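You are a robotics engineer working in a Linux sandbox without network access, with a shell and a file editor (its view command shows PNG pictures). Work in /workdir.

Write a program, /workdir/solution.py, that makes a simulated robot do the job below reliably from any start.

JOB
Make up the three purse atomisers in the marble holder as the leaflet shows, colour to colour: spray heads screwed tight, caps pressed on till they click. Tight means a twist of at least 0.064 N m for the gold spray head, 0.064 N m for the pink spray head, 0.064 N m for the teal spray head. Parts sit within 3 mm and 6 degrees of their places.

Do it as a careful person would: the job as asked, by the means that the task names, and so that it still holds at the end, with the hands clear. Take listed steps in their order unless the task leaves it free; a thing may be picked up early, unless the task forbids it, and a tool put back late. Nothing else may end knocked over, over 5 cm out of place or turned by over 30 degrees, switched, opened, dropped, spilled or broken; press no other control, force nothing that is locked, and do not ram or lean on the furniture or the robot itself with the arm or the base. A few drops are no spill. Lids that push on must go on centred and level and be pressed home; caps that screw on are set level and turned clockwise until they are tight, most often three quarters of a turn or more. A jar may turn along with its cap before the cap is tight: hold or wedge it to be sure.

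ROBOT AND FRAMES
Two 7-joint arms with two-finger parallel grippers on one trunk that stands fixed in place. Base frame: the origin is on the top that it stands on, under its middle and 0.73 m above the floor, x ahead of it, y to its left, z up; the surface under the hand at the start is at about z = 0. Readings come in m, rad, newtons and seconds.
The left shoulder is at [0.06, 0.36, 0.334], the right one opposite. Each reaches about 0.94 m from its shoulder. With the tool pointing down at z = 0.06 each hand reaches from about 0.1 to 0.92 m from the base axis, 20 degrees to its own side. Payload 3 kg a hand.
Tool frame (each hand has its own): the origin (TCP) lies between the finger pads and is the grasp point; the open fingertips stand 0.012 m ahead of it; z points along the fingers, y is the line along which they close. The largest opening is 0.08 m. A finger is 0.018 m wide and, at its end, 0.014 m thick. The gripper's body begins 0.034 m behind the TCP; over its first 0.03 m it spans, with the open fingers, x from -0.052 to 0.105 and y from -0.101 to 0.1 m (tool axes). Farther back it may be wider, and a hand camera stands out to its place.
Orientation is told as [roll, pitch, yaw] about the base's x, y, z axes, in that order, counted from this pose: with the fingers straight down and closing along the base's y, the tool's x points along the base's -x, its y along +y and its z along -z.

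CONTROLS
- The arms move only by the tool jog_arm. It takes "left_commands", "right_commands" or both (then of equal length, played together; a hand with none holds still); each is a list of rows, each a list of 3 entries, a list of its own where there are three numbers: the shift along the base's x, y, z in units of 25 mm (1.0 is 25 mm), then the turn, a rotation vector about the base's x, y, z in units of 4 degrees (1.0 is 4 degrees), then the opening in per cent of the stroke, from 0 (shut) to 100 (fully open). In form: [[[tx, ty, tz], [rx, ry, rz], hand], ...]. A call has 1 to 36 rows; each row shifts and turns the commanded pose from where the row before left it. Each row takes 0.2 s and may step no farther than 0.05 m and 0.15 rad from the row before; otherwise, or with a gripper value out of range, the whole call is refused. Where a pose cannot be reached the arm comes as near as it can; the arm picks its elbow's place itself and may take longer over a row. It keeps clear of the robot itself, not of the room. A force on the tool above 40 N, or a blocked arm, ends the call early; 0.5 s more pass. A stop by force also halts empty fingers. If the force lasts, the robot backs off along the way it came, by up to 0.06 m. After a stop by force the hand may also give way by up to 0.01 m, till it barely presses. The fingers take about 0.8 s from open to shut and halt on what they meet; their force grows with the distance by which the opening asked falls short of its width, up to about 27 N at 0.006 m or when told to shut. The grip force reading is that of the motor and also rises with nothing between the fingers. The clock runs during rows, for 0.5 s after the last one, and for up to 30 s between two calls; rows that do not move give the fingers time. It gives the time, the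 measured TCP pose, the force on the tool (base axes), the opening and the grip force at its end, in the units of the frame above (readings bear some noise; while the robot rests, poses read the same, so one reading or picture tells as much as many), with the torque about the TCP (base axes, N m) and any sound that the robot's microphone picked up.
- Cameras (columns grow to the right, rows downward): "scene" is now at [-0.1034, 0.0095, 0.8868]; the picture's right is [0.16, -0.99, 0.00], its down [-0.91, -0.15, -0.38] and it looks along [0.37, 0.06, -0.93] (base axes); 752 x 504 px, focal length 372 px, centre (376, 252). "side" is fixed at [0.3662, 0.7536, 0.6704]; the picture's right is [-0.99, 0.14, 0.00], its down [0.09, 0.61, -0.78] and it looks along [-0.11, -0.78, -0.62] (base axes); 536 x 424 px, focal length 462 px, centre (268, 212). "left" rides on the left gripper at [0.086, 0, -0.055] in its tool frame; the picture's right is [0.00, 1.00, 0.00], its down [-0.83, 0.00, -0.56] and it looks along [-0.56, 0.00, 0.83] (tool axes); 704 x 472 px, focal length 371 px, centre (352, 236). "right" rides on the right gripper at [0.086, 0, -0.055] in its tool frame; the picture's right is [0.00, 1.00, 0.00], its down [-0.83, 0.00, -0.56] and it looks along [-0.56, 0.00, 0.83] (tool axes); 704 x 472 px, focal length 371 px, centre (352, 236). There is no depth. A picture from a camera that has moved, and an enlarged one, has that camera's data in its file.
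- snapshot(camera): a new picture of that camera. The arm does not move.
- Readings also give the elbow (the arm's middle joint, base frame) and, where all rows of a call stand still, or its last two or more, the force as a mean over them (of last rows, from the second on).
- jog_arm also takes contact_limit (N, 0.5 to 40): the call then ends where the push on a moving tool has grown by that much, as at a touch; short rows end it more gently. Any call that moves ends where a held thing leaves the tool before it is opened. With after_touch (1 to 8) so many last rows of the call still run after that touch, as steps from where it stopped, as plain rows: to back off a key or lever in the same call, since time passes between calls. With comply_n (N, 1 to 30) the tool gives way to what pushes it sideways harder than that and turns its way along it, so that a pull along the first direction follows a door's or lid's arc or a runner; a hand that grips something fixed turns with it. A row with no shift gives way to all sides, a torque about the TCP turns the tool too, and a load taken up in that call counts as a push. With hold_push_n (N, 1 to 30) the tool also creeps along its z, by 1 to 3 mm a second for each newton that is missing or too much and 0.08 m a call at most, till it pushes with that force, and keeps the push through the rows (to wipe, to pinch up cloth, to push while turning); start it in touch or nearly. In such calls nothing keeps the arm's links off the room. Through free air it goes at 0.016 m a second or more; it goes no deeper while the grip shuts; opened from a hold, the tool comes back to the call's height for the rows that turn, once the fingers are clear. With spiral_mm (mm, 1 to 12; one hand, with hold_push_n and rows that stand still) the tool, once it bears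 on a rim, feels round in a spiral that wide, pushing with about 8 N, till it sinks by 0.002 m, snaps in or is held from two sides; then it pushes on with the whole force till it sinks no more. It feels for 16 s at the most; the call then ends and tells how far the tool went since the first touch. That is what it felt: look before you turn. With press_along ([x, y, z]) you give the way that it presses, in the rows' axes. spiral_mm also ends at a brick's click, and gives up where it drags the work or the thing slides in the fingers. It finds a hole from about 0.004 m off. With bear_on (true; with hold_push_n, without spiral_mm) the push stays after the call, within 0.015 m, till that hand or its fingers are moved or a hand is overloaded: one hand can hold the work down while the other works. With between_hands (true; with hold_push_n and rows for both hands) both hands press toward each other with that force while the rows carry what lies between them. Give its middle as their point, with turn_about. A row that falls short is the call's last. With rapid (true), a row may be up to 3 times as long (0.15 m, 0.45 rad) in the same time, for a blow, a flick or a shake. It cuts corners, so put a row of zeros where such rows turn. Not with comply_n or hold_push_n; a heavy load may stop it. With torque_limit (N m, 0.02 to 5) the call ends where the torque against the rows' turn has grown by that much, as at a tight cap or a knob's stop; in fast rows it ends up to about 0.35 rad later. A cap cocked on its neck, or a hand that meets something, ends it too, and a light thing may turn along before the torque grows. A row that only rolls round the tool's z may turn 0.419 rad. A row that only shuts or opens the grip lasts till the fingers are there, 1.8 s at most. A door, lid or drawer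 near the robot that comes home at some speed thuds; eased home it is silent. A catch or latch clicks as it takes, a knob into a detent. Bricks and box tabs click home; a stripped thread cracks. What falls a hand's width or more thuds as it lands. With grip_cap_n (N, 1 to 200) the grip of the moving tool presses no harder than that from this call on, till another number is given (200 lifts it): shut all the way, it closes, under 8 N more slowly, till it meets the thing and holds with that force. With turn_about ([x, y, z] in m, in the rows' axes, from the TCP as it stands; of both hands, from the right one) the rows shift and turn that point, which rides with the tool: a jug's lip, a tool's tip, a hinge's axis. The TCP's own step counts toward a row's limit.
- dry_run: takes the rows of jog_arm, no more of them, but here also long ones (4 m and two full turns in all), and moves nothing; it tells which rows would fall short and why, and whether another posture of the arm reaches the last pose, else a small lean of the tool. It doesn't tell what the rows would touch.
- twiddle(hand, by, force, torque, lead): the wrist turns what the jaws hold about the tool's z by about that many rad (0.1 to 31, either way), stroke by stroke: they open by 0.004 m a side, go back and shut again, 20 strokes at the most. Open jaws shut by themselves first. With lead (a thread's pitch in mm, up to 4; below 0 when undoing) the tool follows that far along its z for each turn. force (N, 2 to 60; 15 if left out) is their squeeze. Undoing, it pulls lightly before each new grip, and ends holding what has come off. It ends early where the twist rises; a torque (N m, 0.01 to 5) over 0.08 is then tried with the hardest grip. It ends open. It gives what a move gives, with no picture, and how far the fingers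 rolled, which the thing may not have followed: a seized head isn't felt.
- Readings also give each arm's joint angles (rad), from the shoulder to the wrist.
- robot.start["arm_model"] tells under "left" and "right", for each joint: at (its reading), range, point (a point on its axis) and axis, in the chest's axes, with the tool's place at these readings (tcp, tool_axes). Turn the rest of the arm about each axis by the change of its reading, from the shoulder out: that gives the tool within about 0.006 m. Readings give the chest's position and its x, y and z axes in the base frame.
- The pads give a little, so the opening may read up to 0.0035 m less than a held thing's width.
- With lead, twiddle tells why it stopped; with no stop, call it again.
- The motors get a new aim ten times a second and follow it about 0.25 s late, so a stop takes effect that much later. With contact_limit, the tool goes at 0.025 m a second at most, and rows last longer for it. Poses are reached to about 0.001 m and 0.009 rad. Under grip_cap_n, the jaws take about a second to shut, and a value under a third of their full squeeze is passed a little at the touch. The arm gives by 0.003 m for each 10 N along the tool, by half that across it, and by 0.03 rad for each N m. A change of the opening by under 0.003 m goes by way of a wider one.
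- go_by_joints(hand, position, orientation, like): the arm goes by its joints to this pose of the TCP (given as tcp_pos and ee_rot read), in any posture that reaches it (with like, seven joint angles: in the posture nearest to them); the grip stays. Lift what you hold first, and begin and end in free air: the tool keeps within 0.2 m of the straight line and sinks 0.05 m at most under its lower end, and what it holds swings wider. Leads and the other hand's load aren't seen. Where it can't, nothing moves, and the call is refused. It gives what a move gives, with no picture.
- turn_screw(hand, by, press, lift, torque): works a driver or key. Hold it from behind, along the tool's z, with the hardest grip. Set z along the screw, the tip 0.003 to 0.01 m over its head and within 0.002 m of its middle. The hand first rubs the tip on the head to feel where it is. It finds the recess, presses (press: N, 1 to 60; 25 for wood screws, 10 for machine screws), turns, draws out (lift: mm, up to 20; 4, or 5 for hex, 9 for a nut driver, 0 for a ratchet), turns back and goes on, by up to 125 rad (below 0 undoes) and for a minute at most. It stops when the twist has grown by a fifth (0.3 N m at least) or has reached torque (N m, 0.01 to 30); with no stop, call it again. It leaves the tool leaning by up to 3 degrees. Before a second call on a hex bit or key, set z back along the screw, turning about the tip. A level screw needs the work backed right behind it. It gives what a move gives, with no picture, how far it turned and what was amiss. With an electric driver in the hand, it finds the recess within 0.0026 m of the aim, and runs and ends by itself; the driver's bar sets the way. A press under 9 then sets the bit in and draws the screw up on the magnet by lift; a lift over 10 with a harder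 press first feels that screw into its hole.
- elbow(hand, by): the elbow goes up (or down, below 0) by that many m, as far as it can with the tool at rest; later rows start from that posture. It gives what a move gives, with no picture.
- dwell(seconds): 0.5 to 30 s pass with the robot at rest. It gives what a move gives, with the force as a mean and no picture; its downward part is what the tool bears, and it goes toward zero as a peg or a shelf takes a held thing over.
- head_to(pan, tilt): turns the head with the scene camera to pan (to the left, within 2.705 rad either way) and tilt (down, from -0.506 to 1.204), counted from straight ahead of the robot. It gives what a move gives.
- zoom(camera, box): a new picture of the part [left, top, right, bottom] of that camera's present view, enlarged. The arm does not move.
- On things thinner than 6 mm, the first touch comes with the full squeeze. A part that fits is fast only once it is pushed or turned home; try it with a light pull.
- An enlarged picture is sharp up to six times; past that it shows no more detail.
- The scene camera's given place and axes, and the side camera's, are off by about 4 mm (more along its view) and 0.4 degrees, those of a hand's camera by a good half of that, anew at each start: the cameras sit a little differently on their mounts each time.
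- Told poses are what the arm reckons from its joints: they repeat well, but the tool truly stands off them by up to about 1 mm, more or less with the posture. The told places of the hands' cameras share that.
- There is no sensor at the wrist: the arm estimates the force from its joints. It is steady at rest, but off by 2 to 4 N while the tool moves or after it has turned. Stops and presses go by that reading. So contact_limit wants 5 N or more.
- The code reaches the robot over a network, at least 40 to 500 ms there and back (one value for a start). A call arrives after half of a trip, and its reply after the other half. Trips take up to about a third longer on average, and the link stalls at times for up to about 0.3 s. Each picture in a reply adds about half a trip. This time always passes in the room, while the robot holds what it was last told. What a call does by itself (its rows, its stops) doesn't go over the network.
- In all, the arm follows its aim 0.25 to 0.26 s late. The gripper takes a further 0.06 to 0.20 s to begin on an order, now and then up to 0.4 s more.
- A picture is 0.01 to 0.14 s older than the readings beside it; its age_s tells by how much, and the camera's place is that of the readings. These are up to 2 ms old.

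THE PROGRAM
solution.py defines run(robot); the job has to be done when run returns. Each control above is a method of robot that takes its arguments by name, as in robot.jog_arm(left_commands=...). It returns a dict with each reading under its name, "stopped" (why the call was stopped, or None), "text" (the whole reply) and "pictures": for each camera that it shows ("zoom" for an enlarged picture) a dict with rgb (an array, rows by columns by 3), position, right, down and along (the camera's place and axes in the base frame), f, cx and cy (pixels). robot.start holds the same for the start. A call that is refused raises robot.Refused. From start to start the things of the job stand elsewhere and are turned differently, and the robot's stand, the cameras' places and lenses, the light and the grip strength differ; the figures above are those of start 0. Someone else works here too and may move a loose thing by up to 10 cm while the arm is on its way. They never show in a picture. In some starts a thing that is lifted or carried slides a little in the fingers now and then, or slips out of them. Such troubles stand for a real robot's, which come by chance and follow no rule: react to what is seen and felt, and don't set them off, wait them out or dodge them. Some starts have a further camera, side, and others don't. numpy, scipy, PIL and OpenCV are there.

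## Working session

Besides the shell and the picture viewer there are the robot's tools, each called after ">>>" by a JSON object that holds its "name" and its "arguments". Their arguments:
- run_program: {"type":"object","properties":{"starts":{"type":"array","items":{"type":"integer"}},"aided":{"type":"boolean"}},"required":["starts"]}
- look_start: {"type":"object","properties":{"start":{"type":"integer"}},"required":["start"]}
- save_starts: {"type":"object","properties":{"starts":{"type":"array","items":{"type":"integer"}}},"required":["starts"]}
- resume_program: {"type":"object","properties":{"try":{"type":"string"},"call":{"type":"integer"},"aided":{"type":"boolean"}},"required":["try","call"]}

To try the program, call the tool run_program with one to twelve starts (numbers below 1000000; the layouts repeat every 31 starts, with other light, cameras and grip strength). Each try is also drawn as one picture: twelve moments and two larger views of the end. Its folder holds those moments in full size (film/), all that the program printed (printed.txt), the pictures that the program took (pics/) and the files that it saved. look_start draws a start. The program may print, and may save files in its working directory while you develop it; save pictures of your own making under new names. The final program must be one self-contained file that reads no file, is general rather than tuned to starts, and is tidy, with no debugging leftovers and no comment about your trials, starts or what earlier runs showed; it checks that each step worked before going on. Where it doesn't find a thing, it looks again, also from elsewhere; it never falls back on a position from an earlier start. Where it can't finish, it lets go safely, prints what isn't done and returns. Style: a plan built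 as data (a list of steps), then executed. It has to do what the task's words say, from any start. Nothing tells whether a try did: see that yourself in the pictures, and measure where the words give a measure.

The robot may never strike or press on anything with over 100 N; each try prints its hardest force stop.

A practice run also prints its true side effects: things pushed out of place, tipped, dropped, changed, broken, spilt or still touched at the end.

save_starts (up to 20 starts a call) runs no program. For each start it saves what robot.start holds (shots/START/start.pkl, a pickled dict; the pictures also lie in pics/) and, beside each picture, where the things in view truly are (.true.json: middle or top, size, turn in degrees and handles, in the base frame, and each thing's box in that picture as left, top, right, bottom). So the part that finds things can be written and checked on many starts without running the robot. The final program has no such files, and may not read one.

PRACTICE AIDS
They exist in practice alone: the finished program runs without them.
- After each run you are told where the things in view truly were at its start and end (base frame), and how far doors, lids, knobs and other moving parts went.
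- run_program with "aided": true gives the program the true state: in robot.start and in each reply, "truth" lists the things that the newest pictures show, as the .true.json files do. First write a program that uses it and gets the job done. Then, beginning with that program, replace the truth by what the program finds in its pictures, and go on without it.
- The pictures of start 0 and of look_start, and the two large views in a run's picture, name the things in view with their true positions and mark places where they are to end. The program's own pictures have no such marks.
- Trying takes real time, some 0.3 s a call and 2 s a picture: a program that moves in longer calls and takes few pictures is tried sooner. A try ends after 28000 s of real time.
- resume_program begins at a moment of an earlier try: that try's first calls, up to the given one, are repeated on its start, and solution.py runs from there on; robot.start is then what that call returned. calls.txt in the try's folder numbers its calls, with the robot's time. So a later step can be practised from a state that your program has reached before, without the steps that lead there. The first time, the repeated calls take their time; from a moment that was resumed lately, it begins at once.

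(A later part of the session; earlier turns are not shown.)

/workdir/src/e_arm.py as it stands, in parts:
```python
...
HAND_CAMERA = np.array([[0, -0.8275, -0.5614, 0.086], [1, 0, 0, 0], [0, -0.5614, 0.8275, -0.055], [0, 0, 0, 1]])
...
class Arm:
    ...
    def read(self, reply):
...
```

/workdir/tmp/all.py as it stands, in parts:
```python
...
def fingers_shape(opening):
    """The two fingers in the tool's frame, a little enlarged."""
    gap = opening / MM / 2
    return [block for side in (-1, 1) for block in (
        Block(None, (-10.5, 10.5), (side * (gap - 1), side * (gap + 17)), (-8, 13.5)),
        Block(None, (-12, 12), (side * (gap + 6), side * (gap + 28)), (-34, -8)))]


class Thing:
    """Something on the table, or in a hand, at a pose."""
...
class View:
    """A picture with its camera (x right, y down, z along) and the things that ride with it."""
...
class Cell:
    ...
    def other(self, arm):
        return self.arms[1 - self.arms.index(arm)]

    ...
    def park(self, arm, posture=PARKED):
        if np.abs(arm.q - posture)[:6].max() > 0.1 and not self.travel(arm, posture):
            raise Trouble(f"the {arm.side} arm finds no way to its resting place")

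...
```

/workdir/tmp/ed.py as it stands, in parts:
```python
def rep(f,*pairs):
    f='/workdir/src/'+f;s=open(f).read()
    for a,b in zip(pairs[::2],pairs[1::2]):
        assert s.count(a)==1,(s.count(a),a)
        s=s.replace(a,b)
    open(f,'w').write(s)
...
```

```bash
cd /workdir && cat src/e_arm.py src/f_cell.py
```

```text
# ---------------------------------------------------------------- the arms

HAND_CAMERA = np.array([[0, -0.8275, -0.5614, 0.086], [1, 0, 0, 0], [0, -0.5614, 0.8275, -0.055], [0, 0, 0, 1]])
STROKE = 0.08


def balls(xs, ys, zs, radius):
    """A grid of balls from measures in mm, as rows of x, y, z, radius."""
    return np.array(list(itertools.product(xs, ys, zs, [radius]))) * MM


def hand_balls(opening):
    """Balls that fill the fingers, the palm, the cameras and the flange, in the tool's frame."""
    gap = opening / MM / 2

    def both(*ys):
        return [side * (gap + y) for side in (-1, 1) for y in ys]

    return np.vstack([
        balls((-5.5, 0, 5.5), both(3.5, 12), (-3, 8.5), 3.5), balls((-4, 4), both(14), (-11,), 6),
        balls((-3, 3), both(18.5), (-21, -30), 8), balls((-11, 11), np.linspace(-93, 93, 19), (-42,), 8),
        balls((0,), np.linspace(-78, 78, 9), (-62,), 26), balls((0,), np.linspace(-74, 74, 7), (-85,), 31),
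        balls((-46, -35), (-10, 0, 10), (-49, -62, -77), 7), balls((89,), (-5, 5), (-66,), 19),
        balls((66,), (0,), (-78,), 10), balls((46,), (0,), (-86,), 12),
        balls((0,), (-55, 0, 55), (-135,), 46)])


class Chain:
    """Kinematics of one arm; all methods take stacks of postures."""

    def __init__(self, model, chest):
        self.at, self.axes = np.array(model["at"]), np.array(model["axis"])
        self.axes /= length(self.axes)[:, None]
        self.low, self.high = np.array(model["range"]).T
        self.points = np.array(model["point"]) + chest
        self.tool = shift(np.array(model["tcp"]) + chest)
        self.tool[:3, :3] = Rotation.from_matrix(np.array(model["tool_axes"]).T).as_matrix()
        self.cross = np.array([np.cross(np.eye(3), axis) for axis in self.axes])
        _, shoulder, upper, elbow, _, wrist, flange = self.points
        forearm = self.axes[4] * np.sign(self.axes[4] @ (elbow - wrist))
        back = -self.tool[:3, 2]
        body = [(1, shoulder - drop * UP, 0.065) for drop in (0.08, 0.15)]
        body += [(1, shoulder + side * self.axes[1], 0.068) for side in (-0.065, 0, 0.065)]
        body += [(2, shoulder + share * (upper - shoulder), 0.066) for share in (0.25, 0.45, 0.65, 0.85)]
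        body += [(3, elbow + side * self.axes[3], 0.062) for side in (-0.055, 0, 0.055)]
        body += [(4, wrist + way * forearm, 0.06) for way in (0.34, 0.28, 0.22)]
        body += [(5, wrist + way * forearm + side * out * self.axes[5], 0.045)
                 for side in (-1, 1) for way, out in ((0.16, 0.045), (0.11, 0.065), (0.06, 0.075), (0, 0.08))]
        body += [(6, wrist, 0.058)] + [(6, flange + way * back, 0.05) for way in (0.06, 0.1, 0.145)]
        self.ball_links, self.ball_points, self.ball_radii = (np.array(column) for column in zip(*body))

    def links(self, q):
        """How far each of the eight links has moved from the model's posture."""
        angles = (q - self.at)[..., None, None]
        turns = np.eye(3) + np.sin(angles) * self.cross + (1 - np.cos(angles)) * (self.cross @ self.cross)
        links = np.tile(np.eye(4), (len(q), 8, 1, 1))
        links[:, 1:, :3, :3] = turns
        links[:, 1:, :3, 3] = self.points - (turns @ self.points[..., None])[..., 0]
        for k in range(2, 8):
            links[:, k] = links[:, k - 1] @ links[:, k]
        return links

    def tool_poses(self, q):
        return self.links(q)[:, 7] @ self.tool

    def ball_centres(self, q):
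        links = self.links(q)[:, self.ball_links]
        return (links[..., :3, :3] @ self.ball_points[..., None])[..., 0] + links[..., :3, 3]

    def slack(self, q):
        """How far the posture is from the nearest end of a joint's range."""
        return np.minimum(q - self.low, self.high - q).min(axis=-1)

    def strain(self, q):
        """Per joint, the dislike of twisted links and of the ends of the range."""
        return (np.array([0.02, 0.05, 0.15, 0, 0.1, 0, 0]) * q ** 2
                + np.exp((self.low - q) / 0.15) + np.exp((q - self.high) / 0.15))

    def solve(self, goals, q, rounds=12, easing=0):
        """Postures near q for the tool poses, and which of them get there.

        The first `easing` rounds also move the elbow toward less strain.
        """
        for k in range(rounds + easing):
            links = self.links(q)
            tool = links[:, 7] @ self.tool
            axes = (links[:, :7, :3, :3] @ self.axes[..., None])[..., 0]
            points = (links[:, :7, :3, :3] @ self.points[..., None])[..., 0] + links[:, :7, :3, 3]
            rates = np.concatenate([np.cross(axes, tool[:, None, :3, 3] - points), 0.3 * axes], axis=2)
            jacobian = rates.transpose(0, 2, 1)
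            miss = np.c_[goals[..., :3, 3] - tool[:, :3, 3], 0.3 * turn_between(tool, goals)]
            ease = np.clip((self.strain(q - 0.01) - self.strain(q + 0.01)) * 15, -0.15, 0.15) * (k < easing)
            damping = (1e-5 + 0.05 * length(miss) ** 2)[:, None, None] * np.eye(6)
            step = ease + (rates @ np.linalg.solve(jacobian @ rates + damping,
                                                   miss[..., None] - jacobian @ ease[..., None]))[..., 0]
            step /= np.maximum(1, np.abs(step).max(axis=1, keepdims=True) / 0.4)
            q = np.clip(q + step, self.low, self.high)
        return q, (length(miss) < 0.3 * MM) & (self.slack(q) > 0.04)


class Arm:
    """One arm: its newest readings and its plain moves."""

    def __init__(self, robot, side):
        self.robot, self.side = robot, side
        self.chain = Chain(robot.start["arm_model"][side], np.array(robot.start["chest position"]))
        self.lens = View(robot.start["pictures"][side])
        self.mount, self.white = np.eye(4), np.ones(3)
        self.held = self.grasp = None       # the part in the fingers, and its pose in the tool's frame
        self.read(robot.start)
        self.asked = self.opening

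    def read(self, reply):
        def reading(name):
            return np.array(reply[f"{self.side}_{name}"], float)

        spin = Rotation.from_euler("xyz", reading("ee_rot")).as_rotvec()
        self.pose = shift(reading("tcp_pos")) @ turn(spin) @ FINGERS_DOWN
        self.q, self.force = reading("joint angles"), reading("ft_force")
        self.opening = float(reading("opening"))
        if self.held:
            self.held.pose = self.pose @ self.grasp
        return reply

    def row(self, step=(0, 0, 0), spin=(0, 0, 0)):
        return [[float(v) / 0.025 for v in step], [float(v) / (4 * DEG) for v in spin],
                float(np.clip(100 * self.asked / STROKE, 0, 100))]

    def rows(self, start, goal, stride=0.025):
        """Rows along the straight line between two tool poses."""
        step, spin = goal[:3, 3] - start[:3, 3], turn_between(start, goal)
        count = int(max(length(step) / stride, length(spin) / 0.12)) + 1
        return [self.row(step / count, spin / count)] * count

    def play(self, rows, **options):
        for first in range(0, len(rows), 36):
            reply = self.read(self.robot.jog_arm(**{f"{self.side}_commands": rows[first:first + 36]}, **options))
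            if reply["stopped"]:
                break
        return reply

    def jog(self, goal, stride=0.025, **options):
        return self.play(self.rows(self.pose, goal, stride) + [self.row()], **options)

    def set_fingers(self, opening, **options):
        self.asked = opening
        return self.play([self.row()] * 2, **options)

    def swing(self, q):
        """Goes to the posture by the joints."""
        goal = self.chain.tool_poses(q[None])[0]
        angles = Rotation.from_matrix((goal @ FINGERS_DOWN)[:3, :3]).as_euler("xyz")
        return self.read(self.robot.go_by_joints(hand=self.side, position=goal[:3, 3].tolist(),
                                                 orientation=angles.tolist(), like=q.tolist()))

    def look(self, points=None):
        """A picture from the hand, enlarged round the points if there are any."""
        if points is None:
            picture = self.robot.snapshot(camera=self.side)["pictures"][self.side]
        else:
            flat = self.lens.flatten(carry(inverse(self.pose @ HAND_CAMERA @ self.mount), points))
            picture = self.robot.zoom(camera=self.side, box=box_round(flat, self.lens.size))["pictures"]["zoom"]
        return View(picture, self.mount, self.white, [Thing("fingers", None, self.pose, fingers_shape(self.opening))])


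def box_round(pixels, size, most=4):
    """A box in a picture's proportions round the pixels, to be enlarged at most so many times."""
    low, high = pixels.min(axis=0) - 12, pixels.max(axis=0) + 12
    half = np.clip(((high - low) / size).max(), 1 / most, 1) * size / 2
    middle = np.clip((low + high) / 2, half, size - half)
    return [int(v) for v in np.r_[middle - half, middle + half]]


# ---------------------------------------------------------------- the table, and moves that keep clear of it

PARKED = np.array([0.1, -0.6, -0.65, 2.3, -0.35, 1.5, 0.0])
PARKED_HIGH = np.array([0.5, -0.9, -0.9, 2.0, -0.6, 1.9, 0.0])
TRAVEL_HEIGHT = 0.17


@dataclass
class Station:
    """A tool pose that an arm reaches straight down from the posture `above`."""
    arm: Arm
    tool: np.ndarray
    above: np.ndarray
    cost: float


def load_balls(part, grasp):
    """Balls that fill a part, in the frame of the tool that holds it."""
    radius, height = length(part.corners[:, :2]).max(), part.corners[:, 2].max()
    along = np.linspace(0.7 * radius, height - 0.7 * radius, 6)
    return np.c_[carry(grasp, along[:, None] * UP), np.full(len(along), radius)]


def raised(poses, rise):
    poses = np.array(poses)
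    poses[..., 2, 3] += rise
    return poses


class Cell:
    """The two arms and what is known of the things on the table."""

    def __init__(self, robot):
        self.robot = robot
        self.arms = [Arm(robot, "left"), Arm(robot, "right")]
        self.fixtures = [Thing("mast", None, np.eye(4))]
        self.fixtures += [Thing("arm foot", None, shift(arm.chain.points[0, :2], 0)) for arm in self.arms]
        self.holder = self.leaflet = None
        self.boards, self.loose = [], []
        self.stacks = {colour: [] for colour in COLOURS}       # the parts fitted so far
        self.random = np.random.default_rng(0)

    def fitted(self):
        return [part for stack in self.stacks.values() for part in stack]

    def things(self, *but):
        everything = [*self.fixtures, self.holder, self.leaflet, *self.boards, *self.loose, *self.fitted()]
        return [thing for thing in everything if thing and thing not in but]

    def room(self, centres, radii, but=()):
        """For each set of balls, its least distance to the table, the wall and the things."""
        wall = max(0.70, self.leaflet.pose[0, 3] + 0.2) if self.leaflet else 0.75
        least = np.minimum(centres[..., 2] - radii + 2 * MM, wall - centres[..., 0] - radii)
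        for thing in self.things(*but):
            near = length(centres - thing.middle) < thing.radius + radii + 0.03
            if near.any():
                gaps = thing.distance(centres[near]) - np.broadcast_to(radii, near.shape)[near]
                least[near] = np.minimum(least[near], gaps)
        return np.minimum(least.min(axis=-1), 0.03)

    def hand_room(self, tools, hand, but=()):
        return self.room(carry(tools, hand[:, :3]), hand[:, 3], but)

    def arm_room(self, arm, q):
        """For each posture, the least distance of the links to the things and to the robot itself."""
        def whole(arm, q):
            hand = np.vstack([balls((0,), (-70, 0, 70), (-70,), 40), balls((89,), (0,), (-66,), 22),
                              balls((0,), (0,), (-10,), 40), balls((0,), (-50, 50), (-135,), 46)])
            centres = np.concatenate([arm.chain.ball_centres(q), carry(arm.chain.tool_poses(q), hand[:, :3])], axis=1)
            return centres, np.r_[arm.chain.ball_radii, hand[:, 3]], np.r_[arm.chain.ball_links, [7] * len(hand)]

        def gap(first, first_radii, second, second_radii):
            apart = length(first[:, :, None] - second[:, None]) - first_radii[:, None] - second_radii
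            return apart.min(axis=(1, 2))

        other = self.other(arm)
        centres, radii, links = whole(arm, q)
        outer, inner, moving = links >= 6, links <= 2, (links >= 2) & (links <= 6)
        return np.min([self.room(centres[:, moving], radii[moving]),
                       gap(centres[:, outer], radii[outer], centres[:, inner], radii[inner]),
                       gap(centres, radii, *whole(other, other.q[None])[:2])], axis=0)

    def other(self, arm):
        return self.arms[1 - self.arms.index(arm)]

    def postures(self, arm, tools):
        """Postures that reach the tool poses, with the number of the pose that each one reaches."""
        seeds = np.array([[0, bend, twist, 2.3, 0, 1.0, roll] for roll in (-2.4, 0.8)
                          for bend, twist in ((0, 0), (-0.9, 1.4), (-0.9, -1.4), (0.9, 1.4), (0.9, -1.4))])
        which = np.repeat(np.arange(len(tools)), len(seeds))
        q = np.tile(seeds, (len(tools), 1))
        way = tools[which, :3, 3] - arm.chain.points[0]
        q[:, 0] = heading(way.T) * arm.chain.axes[0, 2] - q[:, 2]
        q, reached = arm.chain.solve(tools[which], q, rounds=6, easing=34)
        return q[reached], which[reached]

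    def stations(self, arms, tools, costs, hand, but=(), height=TRAVEL_HEIGHT):
        """The tool poses that can be reached straight down from the height, the best first."""
        tools = np.array(tools)
        rises = np.maximum(height - tools[:, 2, 3], 0)
        room = self.hand_room(tools, hand, but)
        for share in np.linspace(0, 1, 11)[1:]:
            clear = room > 3 * MM
            room[clear] = np.minimum(room[clear], self.hand_room(raised(tools, share * rises)[clear], hand, but))
        costs = np.asarray(costs) + 8 * MM / np.maximum(room, MM)
        chosen = [k for k in np.argsort(costs) if room[k] > 3 * MM][:60]
        found = []
        for arm in arms if chosen else ():
            q, which = self.postures(arm, tools[chosen])
            which = np.array(chosen)[which]
            worst = np.zeros(len(q))
            for share in np.linspace(0, 1, 5):
                if len(q):
                    q, reached = arm.chain.solve(raised(tools, share * rises)[which], q, rounds=5)
                    gap = self.arm_room(arm, q)
                    worst = np.maximum(worst, arm.chain.strain(q).sum(axis=1) + 8 * MM / np.maximum(gap, MM))
                    q, which, worst = (column[reached & (gap > 3 * MM)] for column in (q, which, worst))
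            for k in np.unique(which):
                best = np.flatnonzero(which == k)[worst[which == k].argmin()]
                found.append(Station(arm, tools[k], q[best], costs[k] + worst[best]))
        return sorted(found, key=lambda station: station.cost)

    def way_is_clear(self, arm, start, end):
        """Whether the straight way in the joints keeps as clear of everything as its ends allow."""
        q = np.linspace(start, end, int(np.abs(end - start).max() / 0.04) + 3)
        hand = hand_balls(max(arm.opening, arm.asked))
        if arm.held:
            hand = np.vstack([hand, load_balls(arm.held, arm.grasp)])
        room = np.minimum(self.hand_room(arm.chain.tool_poses(q), hand), self.arm_room(arm, q))
        return room.min() > min(12 * MM, room[0] - MM, max(room[-1] - MM, 2 * MM))

    def routes(self, arm, goal):
        """Clear lists of postures that lead to the goal, the simplest first."""
        def lifted(q, rise):
            return arm.chain.solve(raised(arm.chain.tool_poses(q[None]), rise), q[None])[0][0]

        def candidates():
            halfway = (arm.q + goal) / 2
            yield []
            for rise in (0.03, 0.08, 0.16):
                yield [lifted(halfway, rise)]
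            for rise in (0.06, 0.15):
                yield [lifted(arm.q, rise), lifted(goal, rise)]
            yield [PARKED]
            for spread in np.linspace(0.2, 0.9, 80):
                detour = np.clip(self.random.normal(halfway, spread), arm.chain.low + 0.15, arm.chain.high - 0.15)
                yield [detour]
                yield [lifted(arm.q, 0.08), detour, lifted(goal, 0.08)]

        for stops in candidates():
            if all(self.way_is_clear(arm, a, b) for a, b in zip([arm.q, *stops], [*stops, goal])):
                yield [*stops, goal]

    def travel(self, arm, goal):
        """Takes the arm to the posture through free air."""
        for route in itertools.islice(self.routes(arm, goal), 3):
            try:
                for stop in route:
                    legs = int(np.abs(stop - arm.q)[:6].max() / 1.3) + 1
                    for q in np.linspace(arm.q, stop, legs + 1)[1:]:
                        stopped = arm.swing(q)["stopped"]
                        if np.abs(q - arm.q).max() > 0.05: print("posture off", q.round(2), arm.q)  #DBG
                        if stopped:
                            raise Trouble(f"the {arm.side} arm was stopped on its way: {stopped}")
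                return True
            except self.robot.Refused:
                print("refused", arm.side, q.round(2), arm.q, sys.exc_info()[1])  #DBG
                continue
        return False

    def park(self, arm, posture=PARKED):
        if np.abs(arm.q - posture)[:6].max() > 0.1 and not self.travel(arm, posture):
            raise Trouble(f"the {arm.side} arm finds no way to its resting place")

    def go_above(self, stations):
        """Goes above the first station from which the arm can really come down."""
        for station in stations[:8]:
            arm = station.arm
            if self.travel(arm, station.above):
                rows = arm.rows(arm.pose, station.tool)
                verdict = self.robot.dry_run(**{f"{arm.side}_commands": rows})["text"]
                if "would fall short" not in verdict:
                    return station
                print(verdict)  #DBG
        raise Trouble("no arm reaches the place")
```

```bash
cd /workdir && cat src/g_survey.py tmp/x1.py tmp/dbg.py tmp/build.sh tmp/lib.py tmp/ed.py
```

```text
# ---------------------------------------------------------------- looking over the table

KINDS = ("case", "refill", "head", "cap")


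def part_key(kind, colour):
    return kind, None if kind == "refill" else colour


class Survey:
    """Keeps the cell's model of the table up to date, and calibrates the cameras."""

    def __init__(self, cell):
        self.cell, self.robot = cell, cell.robot
        self.lens = View(self.robot.start["pictures"]["scene"])
        self.mount = np.eye(4)
        self.view = None

    def overview(self, times):
        """The table from the head's camera, put together from pictures enlarged so many times."""
        size = self.lens.size
        tile = size // times
        flat = self.lens.pixels([[x, y, 0] for x in (0.05, 0.62) for y in (-0.48, 0.48)])
        counts = np.minimum(np.ceil(np.ptp(flat, axis=0) / tile).astype(int), times)
        corner = np.clip((flat.min(axis=0) + flat.max(axis=0) - counts * tile) / 2, 0, size - counts * tile)
        rows = []
        for row in range(counts[1]):
            boxes = [np.r_[low, low + tile] for low in corner.astype(int) + [tile * (k, row) for k in range(counts[0])]]
            rows.append([self.robot.zoom(camera="scene", box=box.tolist())["pictures"]["zoom"] for box in boxes])
        rgb = np.vstack([np.hstack([picture["rgb"] for picture in row]) for row in rows])
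        return View(dict(rows[0][0], rgb=rgb), self.mount, white_of(rgb))

    def find_furnishings(self, times):
        """Finds the leaflet and the holder in a new overview; gives the overview's paint maps."""
        cell = self.cell
        for arm in cell.arms:
            cell.park(arm)
        self.view = view = self.overview(times)
        maps = paint_maps(view)
        leaflet = find_leaflet(view, maps)
        if not leaflet:
            raise Trouble("the leaflet is not to be seen")
        beside = ~covered(view, [leaflet], 0)
        holder = find_holder(view, {paint: where * beside for paint, where in maps.items()},
                             [colour for colour in COLOURS if cell.stacks[colour]])
        if not holder:
            raise Trouble("the holder is not to be seen")
        cell.leaflet, cell.holder = leaflet, holder
        return maps

    def calibrate_hand(self, arm):
        """Finds the hand camera's mount and the holder's pose from views with the wrist rolled."""
        cell, holder = self.cell, self.cell.holder
        rolls = (arm.chain.low[6] + arm.chain.high[6]) / 2 + np.array([2.0, 0, -2.0])
        hand = hand_balls(STROKE)
        swept = np.vstack([np.c_[carry(turn(0, 0, angle), hand[:, :3]), hand[:, 3]] for angle in np.arange(0, 6.2, 0.4)])
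        offsets = np.array(list(itertools.product((0, -0.04, 0.04), (0, -0.04, 0.04), (0, 0.04, 0.08))))
        tools = [shift(holder.middle + offset + 0.125 * UP) @ FINGERS_DOWN for offset in offsets]
        stations = cell.stations([arm], tools, 10 * length(offsets), swept, height=0)
        views = []
        for roll in rolls:
            if not stations or not cell.travel(arm, np.r_[stations[0].above[:6], roll]):
                raise Trouble(f"the {arm.side} hand cannot look at the holder")
            views.append(arm.look(carry(holder.pose, oblong(0, -4, 180, 80, 30))))
        arm.white = white_of(np.vstack([view.rgb for view in views]))
        for view in views:
            view.white = arm.white
        x, shares = fit_outline(
            holder.shape, views,
            lambda x: [inverse(view.told @ nudge(x[6:])) @ holder.pose @ nudge(x[:6]) for view in views],
            (*FLAT, *[3 * MM] * 3, *[0.3 * DEG] * 3), 16 * MM)
        print("calib", arm.side, six(nudge(x[:6])), six(nudge(x[6:])), np.round(shares, 2))  #DBG
        if min(shares) < 0.5:
            raise Trouble("the holder is not where it was seen")
        holder.pose, arm.mount = holder.pose @ nudge(x[:6]), nudge(x[6:])
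        compare(holder)  #DBG
        cell.park(arm)

    def calibrate(self):
        self.find_furnishings(2)
        for arm in self.cell.arms:
            self.calibrate_hand(arm)
        holder = self.cell.holder
        flat = self.lens.pixels(carry(holder.pose, holder.corners))
        picture = self.robot.zoom(camera="scene", box=box_round(flat, self.lens.size, 6))["pictures"]["zoom"]
        view = View(picture, white=self.view.white)
        x, shares = fit_outline(holder.shape, [view], lambda x: [inverse(view.told @ nudge(x)) @ holder.pose],
                                (4 * MM, 4 * MM, 8 * MM, *[0.4 * DEG] * 3), 18 * MM)
        print("calib scene", six(nudge(x)), shares)  #DBG
        if shares[0] < 0.5:
            raise Trouble("the holder is not where it was seen")
        self.mount = nudge(x)

    def missing(self):
        cell = self.cell
        wanted = [part_key(kind, colour) for kind in KINDS for colour in COLOURS]
        for part in cell.loose + cell.fitted() + [arm.held for arm in cell.arms if arm.held]:
            wanted.remove((part.kind, part.colour))
        return wanted

    def add_parts(self, view, maps):
        cell = self.cell
        labels = Thing("labels", None, cell.holder.pose,
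                       [Block(None, (x - 14, x + 14), (-31, -17), (29, 30)) for x, _ in SOCKETS.values()])
        drawings = Thing("drawings", None, cell.leaflet.pose, [Block(None, (-205, 205), (0, 1), (25, 290), frame=SHEET)])
        cell.loose += find_parts(view, maps, self.missing(), [labels, drawings, *cell.fitted(), *cell.loose],
                                 [cell.holder, *cell.boards])

    def renew(self):
        """Finds everything anew."""
        cell = self.cell
        maps = self.find_furnishings(4)
        holder = cell.holder
        holder.pose, _ = fit_pose(holder.shape, holder.pose, [self.view], shift(holder.middle), FLAT, 4 * MM)
        cell.boards, cell.loose = find_boards(self.view, maps), []
        self.add_parts(self.view, maps)
        for t in [holder, *cell.loose]: compare(t)  #DBG


H={'case':52,'refill':80,'head':26,'cap':29}
def run(robot):
    cell=Cell(robot);sv=Survey(cell)
    for a in cell.arms:
        a.jog(raised(a.pose,0.04));g=a.pose.copy();g[2,3]=0.42;g[0,3]=min(g[0,3],0.5);a.jog(g,0.04)
    sv.calibrate();sv.renew()
    col='teal'
    for kind in KINDS:
        print('==',kind,STATE['calls'])
        part=min([p for p in cell.loose if (p.kind,p.colour)==part_key(kind,col)],key=lambda p:p.middle[1])
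        arm=cell.arms[kind in('head','cap')];cell.park(cell.other(arm))
        step=90 if kind=='case' else 15
        def level(p): return shift(p[:3,3])@turn(0,0,heading(p[:,0]))
        G=[shift(0,0,H[kind]*MM)@turn(0,0,r*DEG)@FINGERS_DOWN for r in range(0,360,step)]
        st=cell.go_above(cell.stations([arm],[level(part.pose)@g for g in G],0,hand_balls(0.045),[part]))
        g=inverse(level(part.pose))@st.tool
        arm.asked=0.045;arm.jog(raised(st.tool,0.12-st.tool[2,3]))
        v=arm.look(carry(part.pose,part.corners));print(refit(part,[v,sv.view],cell.things(part),7*MM));compare(part);show(v,[part],'pick')
        tool=level(part.pose)@g;tool[:2,3]=carry(part.pose,[0,0,H[kind]*MM])[:2]
        arm.jog(raised(tool,0.035));arm.jog(tool,contact_limit=8);print('miss',six(inverse(tool)@arm.pose))
        arm.set_fingers(0,grip_cap_n=200 if kind!='refill' else 15)
        cell.loose.remove(part);arm.held=part;arm.grasp=inverse(arm.pose)@part.pose;print('grasp',six(arm.grasp@inverse(inverse(g))))
        arm.jog(raised(arm.pose,0.19-arm.pose[2,3]))
        def inhand(v,oth):
            T,sh=fit_pose(part.shape,part.pose,[v],arm.pose,(2*MM,1*MM,2*MM,1*DEG,3*DEG,1*DEG),3*MM,oth)
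            arm.grasp=inverse(arm.pose)@T;part.pose=T;print('inhand',six(arm.grasp@g),sh);compare(part)
        v=arm.look(carry(part.pose,part.corners));inhand(v,[]);show(v,[part],'held')
        base=cell.holder if kind=='case' else cell.stacks[col][0] if kind!='cap' else cell.stacks[col][2]
        mouth={'case':shift(np.array([*SOCKETS[col],30])*MM),'refill':shift(0,0,0.07),'head':shift(0,0,0.09),'cap':shift(0,0,0.045)}[kind]
        st=cell.go_above(cell.stations([arm],[level(base.pose@mouth)@x for x in G],0,hand_balls(0.04),cell.stacks[col],0.19))
        rel=inverse(level(base.pose@mouth))@st.tool@inverse(g)
        for up in (0.025,0.006):
            arm.jog(raised(level(base.pose@mouth)@rel@inverse(arm.grasp),up))
            v=arm.look(np.vstack([carry(part.pose,part.corners),carry(base.pose@mouth,oblong(0,0,50,50,-20))]))
            inhand(v,cell.things())
            base.pose,sh=fit_pose(base.shape,base.pose,[v],shift((base.pose@mouth)[:3,3]),(2*MM,2*MM,1*MM,.3*DEG,.3*DEG,2*DEG),3*MM,cell.things(base)+[part]);print(sh);compare(base)
            print('rel',six(inverse(base.pose@mouth@rel)@part.pose));show(v,[part,base],'place',cell.things())
        goal=level(base.pose@mouth)@rel@inverse(arm.grasp)
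        arm.jog(raised(goal,0.002));print('miss',six(inverse(goal)@arm.pose),STATE['calls'])
        arm.jog(raised(goal,-0.07),0.005,contact_limit=7);print('depth',six(inverse(goal)@arm.pose));compare(part)
        v=arm.look(carry(part.pose,part.corners));inhand(v,cell.things());show(v,[part],'in',cell.things())
        if kind=='head':
            for k in range(2):
                arm.read(robot.twiddle(hand=arm.side,by=7,force=15,torque=0.1,lead=1.5));compare(part)
                v=arm.look(carry(part.pose,part.corners));compare(part);show(v,[part],'tw')
        if kind=='cap':
            for f in (8,14,20,28):
                arm.play([arm.row()]*8,hold_push_n=f);compare(part)
        arm.held=None;arm.set_fingers(0.04);cell.stacks[col].append(part)
        arm.jog(raised(arm.pose,0.17-arm.pose[2,3]))
        v=arm.look(carry(part.pose,part.corners));print(refit(part,[v],cell.things(part)));compare(part);show(v,[part],'done',cell.things())
    cell.park(arm)

import sys, pickle, time
np.set_printoptions(precision=2, suppress=True, linewidth=200)
STATE = {"truth": [], "n": 0, "calls": 0, "t": 0}
def six(T): return np.r_[T[:3, 3] * 1000, Rotation.from_matrix(T[:3, :3]).as_rotvec() / DEG]
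def compare(t, tag=""):
    c = [x for x in STATE["truth"] if t.kind in x["name"].split() and (t.colour or "") in x["name"]]
    mid = carry(t.pose, [0, 0, 0.042]) if t.kind == "refill" else t.middle
    s = f"  {tag} {t.colour} {t.kind} at {(mid * 1000).round(1)} tilt {tilt(t.pose) / DEG:.1f}"
    if c:
        x = min(c, key=lambda x: length(t.middle - x["centre"]))
        s += f" | err {((mid - x['centre']) * 1000).round(1)} true tilt {x['tilt']}"
        if t.kind in ("case", "holder"): s += f" dyaw {(heading(t.pose[:, 0]) / DEG - x['yaw'] + 45) % 90 - 45:.1f}"
        else: s += f" yaw {x['yaw']}"
        s += "".join(f" {k}={v}" for k, v in x.items() if k not in ("name", "centre", "size", "yaw", "tilt", "foot_top_z", "box"))
    print(s)
def show(v, things, tag, others=()):
    im = np.clip(v.rgb[..., ::-1] * 1.2, 0, 255).astype(np.uint8).copy()
    for t in things:
        seen = inverse(v.pose) @ t.pose
        P, n, pa = outline(v, t.shape, seen, [o for o in [*others, *things] if o is not t])
        if not len(P): continue
        fl = v.flatten(carry(seen, P)); o, s = find_edges(v, fl, n, pa, 3)
        for a, c, d in zip(fl, o, s):
            cv2.circle(im, tuple(np.round(a * 16).astype(int)), 12, (0, 255, 0) if d > 0.035 and abs(c) < 1.5 else (0, 0, 255), -1, cv2.LINE_AA, 4)
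    STATE["n"] += 1
    name = f"v{STATE['calls']:03d}_{STATE['n']:03d}_{tag}"
    cv2.imwrite(name + ".jpg", im)
    pickle.dump(dict(png=cv2.imencode(".png", v.rgb)[1], f=v.f, centre=v.centre, pose=v.pose, told=v.told, white=v.white,
                     riders=[(r.pose, r.corners[:, 1].max() * 2 - 0.056) for r in v.riders], truth=STATE["truth"],
                     things=[(t.kind, t.colour, t.pose) for t in things], others=[(t.kind, t.colour, t.pose) for t in others]), open(name + ".pkl", "wb"))
class Spy:
    def __init__(s, robot):
        s.robot = robot; s.start = robot.start; s.Refused = robot.Refused; STATE["truth"] = robot.start.get("truth") or []
    def __getattr__(s, name):
        def call(**k):
            STATE["calls"] += 1
            r = getattr(s.robot, name)(**k)
            if r.get("truth"): STATE["truth"] = r["truth"]
            if "time_s" in r:
                STATE["t"] = r["time_s"]
                side = k.get("hand") or ("left" if "left_commands" in k else "right")
                extra = [l for l in r["text"].split("\n") if not l.startswith(("left_", "right_", "chest", "head", "time_s", "left joints allow", "right joints allow"))]
                opts = {a: b for a, b in k.items() if a not in ("left_commands", "right_commands", "position", "orientation", "like", "hand")}
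                if extra or opts or r["stopped"]:
                    print(f"    #{STATE['calls']} t{r['time_s']} {name} {side[0]} {opts} p{np.array(r[side + '_tcp_pos']) * 1000} F{r[side + '_ft_force']} M{r[side + '_moment']} o{r[side + '_opening'] * 1000:.1f} g{r[side + '_finger_force']}", extra or r["stopped"] or "")
            return r
        return call
_run = run
def run(robot):
    t = time.time(); out = sys.stdout; sys.stdout = open("log.txt", "w", buffering=1)
    try:
        _run(Spy(robot))
    finally:
        print("real", round(time.time() - t), "cpu", round(time.process_time())); sys.stdout = out
        print("".join(l for l in open("log.txt") if l.startswith(("!", "real", "Not done", "All ")))[-900:])
#!/bin/bash
# build.sh [final | experiment file]
cd /workdir
if [ "$1" = final ]; then cat src/[a-z]_*.py | grep -v '#DBG' > solution.py
else cat src/[a-z]_*.py $1 tmp/dbg.py > solution.py; fi
python3 -m py_compile solution.py && wc -l solution.py
import sys,pickle,json,glob,time,os; sys.path.insert(0,'/workdir/tmp')
from mont import mont
exec(compile(''.join(open(f).read() for f in sorted(glob.glob('/workdir/src/[a-z]_*.py'))),'/workdir/tmp/all.py','exec'))
open('/workdir/tmp/all.py','w').write(''.join(open(f).read() for f in sorted(glob.glob('/workdir/src/[a-z]_*.py'))))
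np.set_printoptions(precision=3,suppress=True,linewidth=170)
def load(f):
    j=json.load(open(f[:-4]+'.json'));j['rgb']=cv2.imread(f)[...,::-1].copy();return j
def mosaic_of(d,first=0):
    T=[load(f) for f in sorted(glob.glob(d+'/pics/*zoom.png'))];T=[t for t in T if t['rgb'].shape[1]==752][first:first+6]
    return dict(T[0],rgb=np.vstack([np.hstack([t['rgb'] for t in T[k:k+3]]) for k in (0,3)]))
def truth(s):
    out={}
    for t in sorted(glob.glob('/workdir/shots/*/pics/*.true.json')):
        if int(t.split('/')[3])%31==s%31:
            for x in json.load(open(t))['things']: out[(x['name'],round(x['centre'][1],2))]=x
    return list(out.values())
def six(T): return np.r_[T[:3,3]*1000,Rotation.from_matrix(T[:3,:3]).as_rotvec()/DEG]
def draw(v,things,im=None,others=()):
    if im is None: im=np.clip(v.rgb[...,::-1]*1.25,0,255).astype(np.uint8).copy()
    for t in things:
        seen=inverse(v.pose)@t.pose;P,n,pa=outline(v,t.shape,seen,others)
        if t.kind in('leaflet','holder'):
            cv2.polylines(im,[cv2.convexHull(v.flatten(carry(seen,t.solids[0].corners)).astype(np.int32))],True,(0,255,255),1)
        if not len(P): continue
        fl=v.flatten(carry(seen,P));o,s=find_edges(v,fl,n,pa,3)
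        for a,b,c,d in zip(fl,n,o,s):
            cv2.circle(im,tuple(np.round(a*16).astype(int)),8,(0,255,0) if d>0.035 and abs(c)<1.5 else (0,0,255),-1,cv2.LINE_AA,4)
    return im
def rep(f,*pairs):
    f='/workdir/src/'+f;s=open(f).read()
    for a,b in zip(pairs[::2],pairs[1::2]):
        assert s.count(a)==1,(s.count(a),a)
        s=s.replace(a,b)
    open(f,'w').write(s)
def between(f,a,b,new):
    f='/workdir/src/'+f;s=open(f).read();assert s.count(a)==1,a
    i=s.index(a);j=s.index(b,i+len(a)) if b else len(s)
    open(f,'w').write(s[:i]+new+s[j:])
```

```bash
cd /workdir && cat runs/007_start2/log.txt | cut -c1-260; ls runs/007_start2 runs/007_start2/pics | head -80
```

```text
posture off [ 0.79  0.15  0.08  2.45 -0.02  0.54 -0.79] [ 0.72  0.15  0.15  2.44 -0.04  0.55 -0.77]
calib left [-8.11 -6.79 -0.04 -0.03 -0.01 -0.3 ] [ 0.87  3.42 -4.18 -0.08 -0.05 -0.05] [0.98 1.   1.  ]
   None holder at [363.9 -18.8  15. ] tilt 0.0 | err [ 0.9 -0.8 -0. ] true tilt 0 dyaw -0.3
posture off [ 0.76  0.09  0.08  2.54 -0.01  0.51 -0.79] [ 0.7   0.09  0.14  2.54 -0.02  0.51 -0.78]
posture off [ 0.76  0.09  0.08  2.54 -0.01  0.51 -2.79] [ 0.68  0.09  0.16  2.54 -0.03  0.51 -2.78]
calib right [-0.33  1.43 -0.04 -0.01  0.02 -0.34] [ 3.51 -0.42 -5.31  0.05  0.05 -0.01] [1. 1. 1.]
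   None holder at [363.6 -17.3  14.9] tilt 0.0 | err [ 0.6  0.7 -0.1] true tilt 0 dyaw -0.6
calib scene [ 1.43  1.53 -5.14 -0.36  0.23  0.41] [1.0]
   None holder at [363.5 -17.3  15. ] tilt 0.0 | err [ 0.5  0.7 -0. ] true tilt 0 dyaw -0.6
   pink cap at [ 444.3 -268.5   18.7] tilt 0.0 | err [-0.7 -0.5 -0.3] true tilt 0 yaw 85.0
   pink head at [ 301.8 -370.9   22.3] tilt 0.0 | err [-1.2  0.1  0.3] true tilt 0 yaw 110.0
   teal head at [ 374.  -116.8   21.6] tilt 0.0 | err [-0.   0.2 -0.4] true tilt 0 yaw 115.0
   teal cap at [ 431.7 -138.    17.1] tilt 0.0 | err [ 0.7  0.  -1.9] true tilt 0 yaw -150.0
   gold head at [ 203.6 -120.9   22.3] tilt 0.0 | err [-0.4  1.1  0.3] true tilt 0 yaw -4.0
   teal case at [441.6 218.6  31.9] tilt 0.0 | err [ 2.6  1.6 -3.1] true tilt 0 dyaw -0.3
   gold cap at [197.7 -55.3  19.3] tilt 0.1 | err [-0.3  0.7  0.3] true tilt 0 yaw 173.0
   pink case at [183.6 195.1  34.3] tilt 0.1 | err [ 0.6  1.1 -0.7] true tilt 0 dyaw 0.1
   None refill at [258.9 200.8  45.2] tilt 0.6 | err [ 0.9  1.8 -0.8] true tilt 0 yaw -82.0
   gold case at [180.8 307.5  33.4] tilt 0.0 | err [ 1.8  2.5 -1.6] true tilt 0 dyaw -0.3
   None refill at [251.6 256.7  45. ] tilt 0.5 | err [ 1.6  2.7 -1. ] true tilt 0 yaw -82.0
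   None refill at [244.5 312.6  44.9] tilt 1.0 | err [ 1.5  2.6 -1.1] true tilt 0 yaw -82.0
== case 29
[0.8438287153652393, 0.4740740740740741]
   teal case at [439.6 216.5  34.7] tilt 0.1 | err [ 0.6 -0.5 -0.3] true tilt 0 dyaw -0.3
    #35 t57.8 jog_arm l {'contact_limit': 8} p[438.8 216.2  51.6] F[0.5, -2.1, -0.5] M[0.45, 0.17, 0.13] o44.9 g0.1 
miss [ 0.87  0.09  0.06  0.   -0.    0.16]
    #36 t59.1 jog_arm l {'grip_cap_n': 200} p[438.9 216.2  51.7] F[0.9, -1.8, -0.5] M[0.44, 0.17, 0.07] o27.5 g30.8 
grasp [-0.78 -0.05  0.04 -0.03 -0.07 -0.05]
inhand [-0.77 -0.68 -0.28 -0.    0.02 -0.17] [0.8581314878892734]
   teal case at [439.7 216.2 173. ] tilt 0.2 | err [ 0.7 -0.8 -0. ] true tilt 0 dyaw -0.3
inhand [-1.57  0.42  0.15 -0.04  0.25 -0.16] [0.8603773584905661]
   teal case at [426.7 -11.6  89.6] tilt 0.5 | err [ 0.7 -1.6 -0.4] true tilt 0 dyaw -0.0
[1.0]
   None holder at [363.9 -18.9  14.8] tilt 0.0 | err [ 0.9 -0.9 -0.2] true tilt 0 dyaw -0.3
rel [-0.97  0.82 24.82  0.28  0.37 -0.75]
inhand [-1.56  0.41  0.09 -0.01  0.2  -0.45] [0.862453531598513]
   teal case at [426.2 -12.2  71.2] tilt 0.3 | err [ 0.2 -1.2 -0.8] true tilt 0 dyaw 0.7
[1.0]
   None holder at [363.7 -19.1  14.7] tilt 0.2 | err [ 0.7 -1.1 -0.3] true tilt 0 dyaw -0.2
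rel [-0.04  0.29  6.37 -0.29 -0.07 -0.06]
miss [-0.58  0.15 -1.67  0.16 -0.2   0.06] 45
    #46 t70.6 jog_arm l {'contact_limit': 7} p[425.8 -11.6  59.9] F[-1.0, 0.7, 1.2] M[-0.03, -0.19, 0.12] o27.5 g31.6 ["stopped in row 7 (left hand): the force on the tool changed by as much as was asked; the commanded pose now lies on the row's line, as far a
depth [-0.69  0.36 22.03  0.16 -0.2   0.06]
   teal case at [426.1 -13.2  42.8] tilt 0.3 | err [ 0.1 -1.2 -0.2] true tilt 0 dyaw 0.7
inhand [-1.35  0.68  0.28  0.02  0.54 -0.25] [0.8408163265306122]
   teal case at [426.4 -12.9  42.6] tilt 0.2 | err [ 0.4 -0.9 -0.4] true tilt 0 dyaw 0.5
[0.8005540166204986]
   teal case at [426.2 -12.5  42.7] tilt 0.0 | err [ 0.2 -0.5 -0.3] true tilt 0 dyaw 0.0
== refill 50
real 116 cpu 10
runs/007_start2:
calls.txt
film
film.png
log.txt
pics
printed.txt
solution.py
v033_001_pick.jpg
v033_001_pick.pkl
v038_002_held.jpg
v038_002_held.pkl
v042_003_place.jpg
v042_003_place.pkl
v044_004_place.jpg
v044_004_place.pkl
v047_005_in.jpg
v047_005_in.pkl
v050_006_done.jpg
v050_006_done.pkl

runs/007_start2/pics:
000_left.json
000_left.png
000_right.json
000_right.png
000_scene.json
000_scene.png
000_side.json
000_side.png
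008_zoom.json
008_zoom.png
009_zoom.json
009_zoom.png
012_zoom.json
012_zoom.png
015_zoom.json
015_zoom.png
017_zoom.json
017_zoom.png
021_zoom.json
021_zoom.png
024_zoom.json
024_zoom.png
026_zoom.json
026_zoom.png
029_zoom.json
029_zoom.png
030_zoom.json
030_zoom.png
031_zoom.json
031_zoom.png
032_zoom.json
032_zoom.png
033_zoom.json
033_zoom.png
034_zoom.json
034_zoom.png
035_zoom.json
035_zoom.png
040_zoom.json
040_zoom.png
046_zoom.json
046_zoom.png
051_zoom.json
051_zoom.png
053_zoom.json
053_zoom.png
057_zoom.json
057_zoom.png
060_zoom.json
060_zoom.png
```

```bash
cd /workdir && python3 - <<'E'
import sys; sys.path.insert(0,'tmp')
from ed import *
rep('e_arm.py','''        return View(picture, self.mount, self.white, [Thing("fingers", None, self.pose, fingers_shape(self.opening))])
''','''        camera = dict(zip(("right", "down", "along", "position"), (self.pose @ HAND_CAMERA)[:3].T))
        fingers = Thing("fingers", None, self.pose, fingers_shape(self.opening))
        return View({**picture, **camera}, self.mount, self.white, [fingers])
''')
s=open('tmp/x1.py').read()
s=s.replace("arm=cell.arms[kind in('head','cap')];cell.park(cell.other(arm))","arm=cell.arms[kind!='case'];cell.park(cell.other(arm))")
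open('tmp/x1.py','w').write(s)
E
tmp/build.sh tmp/x1.py
```

```text
1206 solution.py
```

>>> {"name": "run_program", "arguments": {"starts": [2], "aided": true}}

```text
start 2: the program ran to its end; ended at 164 s after 123 calls; force stops 0; side effects: none; picture: runs/008_start2/film.png
truly, at the start (base frame, m): marble holder middle [0.363, -0.018, 0.015], turned -1.0 degrees; gold atomiser case middle [0.179, 0.305, 0.035], turned 81.0 degrees; perfume refill middle [0.243, 0.31, 0.046], turned -82.0 degrees; pink atomiser case middle [0.183, 0.194, 0.035], turned -128.0 degrees; perfume refill middle [0.25, 0.254, 0.046], turned -82.0 degrees; teal atomiser case middle [0.439, 0.217, 0.035], turned 113.0 degrees; perfume refill middle [0.258, 0.199, 0.046], turned -82.0 degrees; gold spray head middle [0.204, -0.122, 0.022], turned -4.0 degrees; gold atomiser cap middle [0.198, -0.056, 0.019], turned 173.0 degrees; pink spray head middle [0.303, -0.371, 0.022], turned 110.0 degrees; pink atomiser cap middle [0.445, -0.268, 0.019], turned 85.0 degrees; teal spray head middle [0.374, -0.117, 0.022], turned 115.0 degrees; teal atomiser cap middle [0.431, -0.138, 0.019], turned -150.0 degrees; purse spray leaflet middle [0.606, -0.015, 0.133], turned -92.0 degrees; cap board middle [0.31, -0.235, 0.006], turned -90.0 degrees; refill board middle [0.29, 0.26, 0.008], turned -82.0 degrees
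truly, at the end (base frame, m): marble holder middle [0.363, -0.018, 0.015], turned -1.0 degrees; gold atomiser case middle [0.179, 0.305, 0.035], turned 81.0 degrees; perfume refill middle [0.243, 0.31, 0.046], turned -82.0 degrees; pink atomiser case middle [0.183, 0.194, 0.035], turned -128.0 degrees; perfume refill middle [0.25, 0.254, 0.046], turned -82.0 degrees; teal atomiser case middle [0.426, -0.011, 0.043], turned -1.0 degrees; perfume refill middle [0.426, -0.01, 0.054], turned -40.0 degrees; gold spray head middle [0.204, -0.122, 0.022], turned -4.0 degrees; gold atomiser cap middle [0.198, -0.056, 0.019], turned 173.0 degrees; pink spray head middle [0.303, -0.371, 0.022], turned 110.0 degrees; pink atomiser cap middle [0.445, -0.268, 0.019], turned 85.0 degrees; teal spray head middle [0.411, -0.081, 0.012], turned 66.0 degrees; teal atomiser cap middle [0.426, -0.01, 0.09], turned -79.0 degrees
real 255 cpu 12
```

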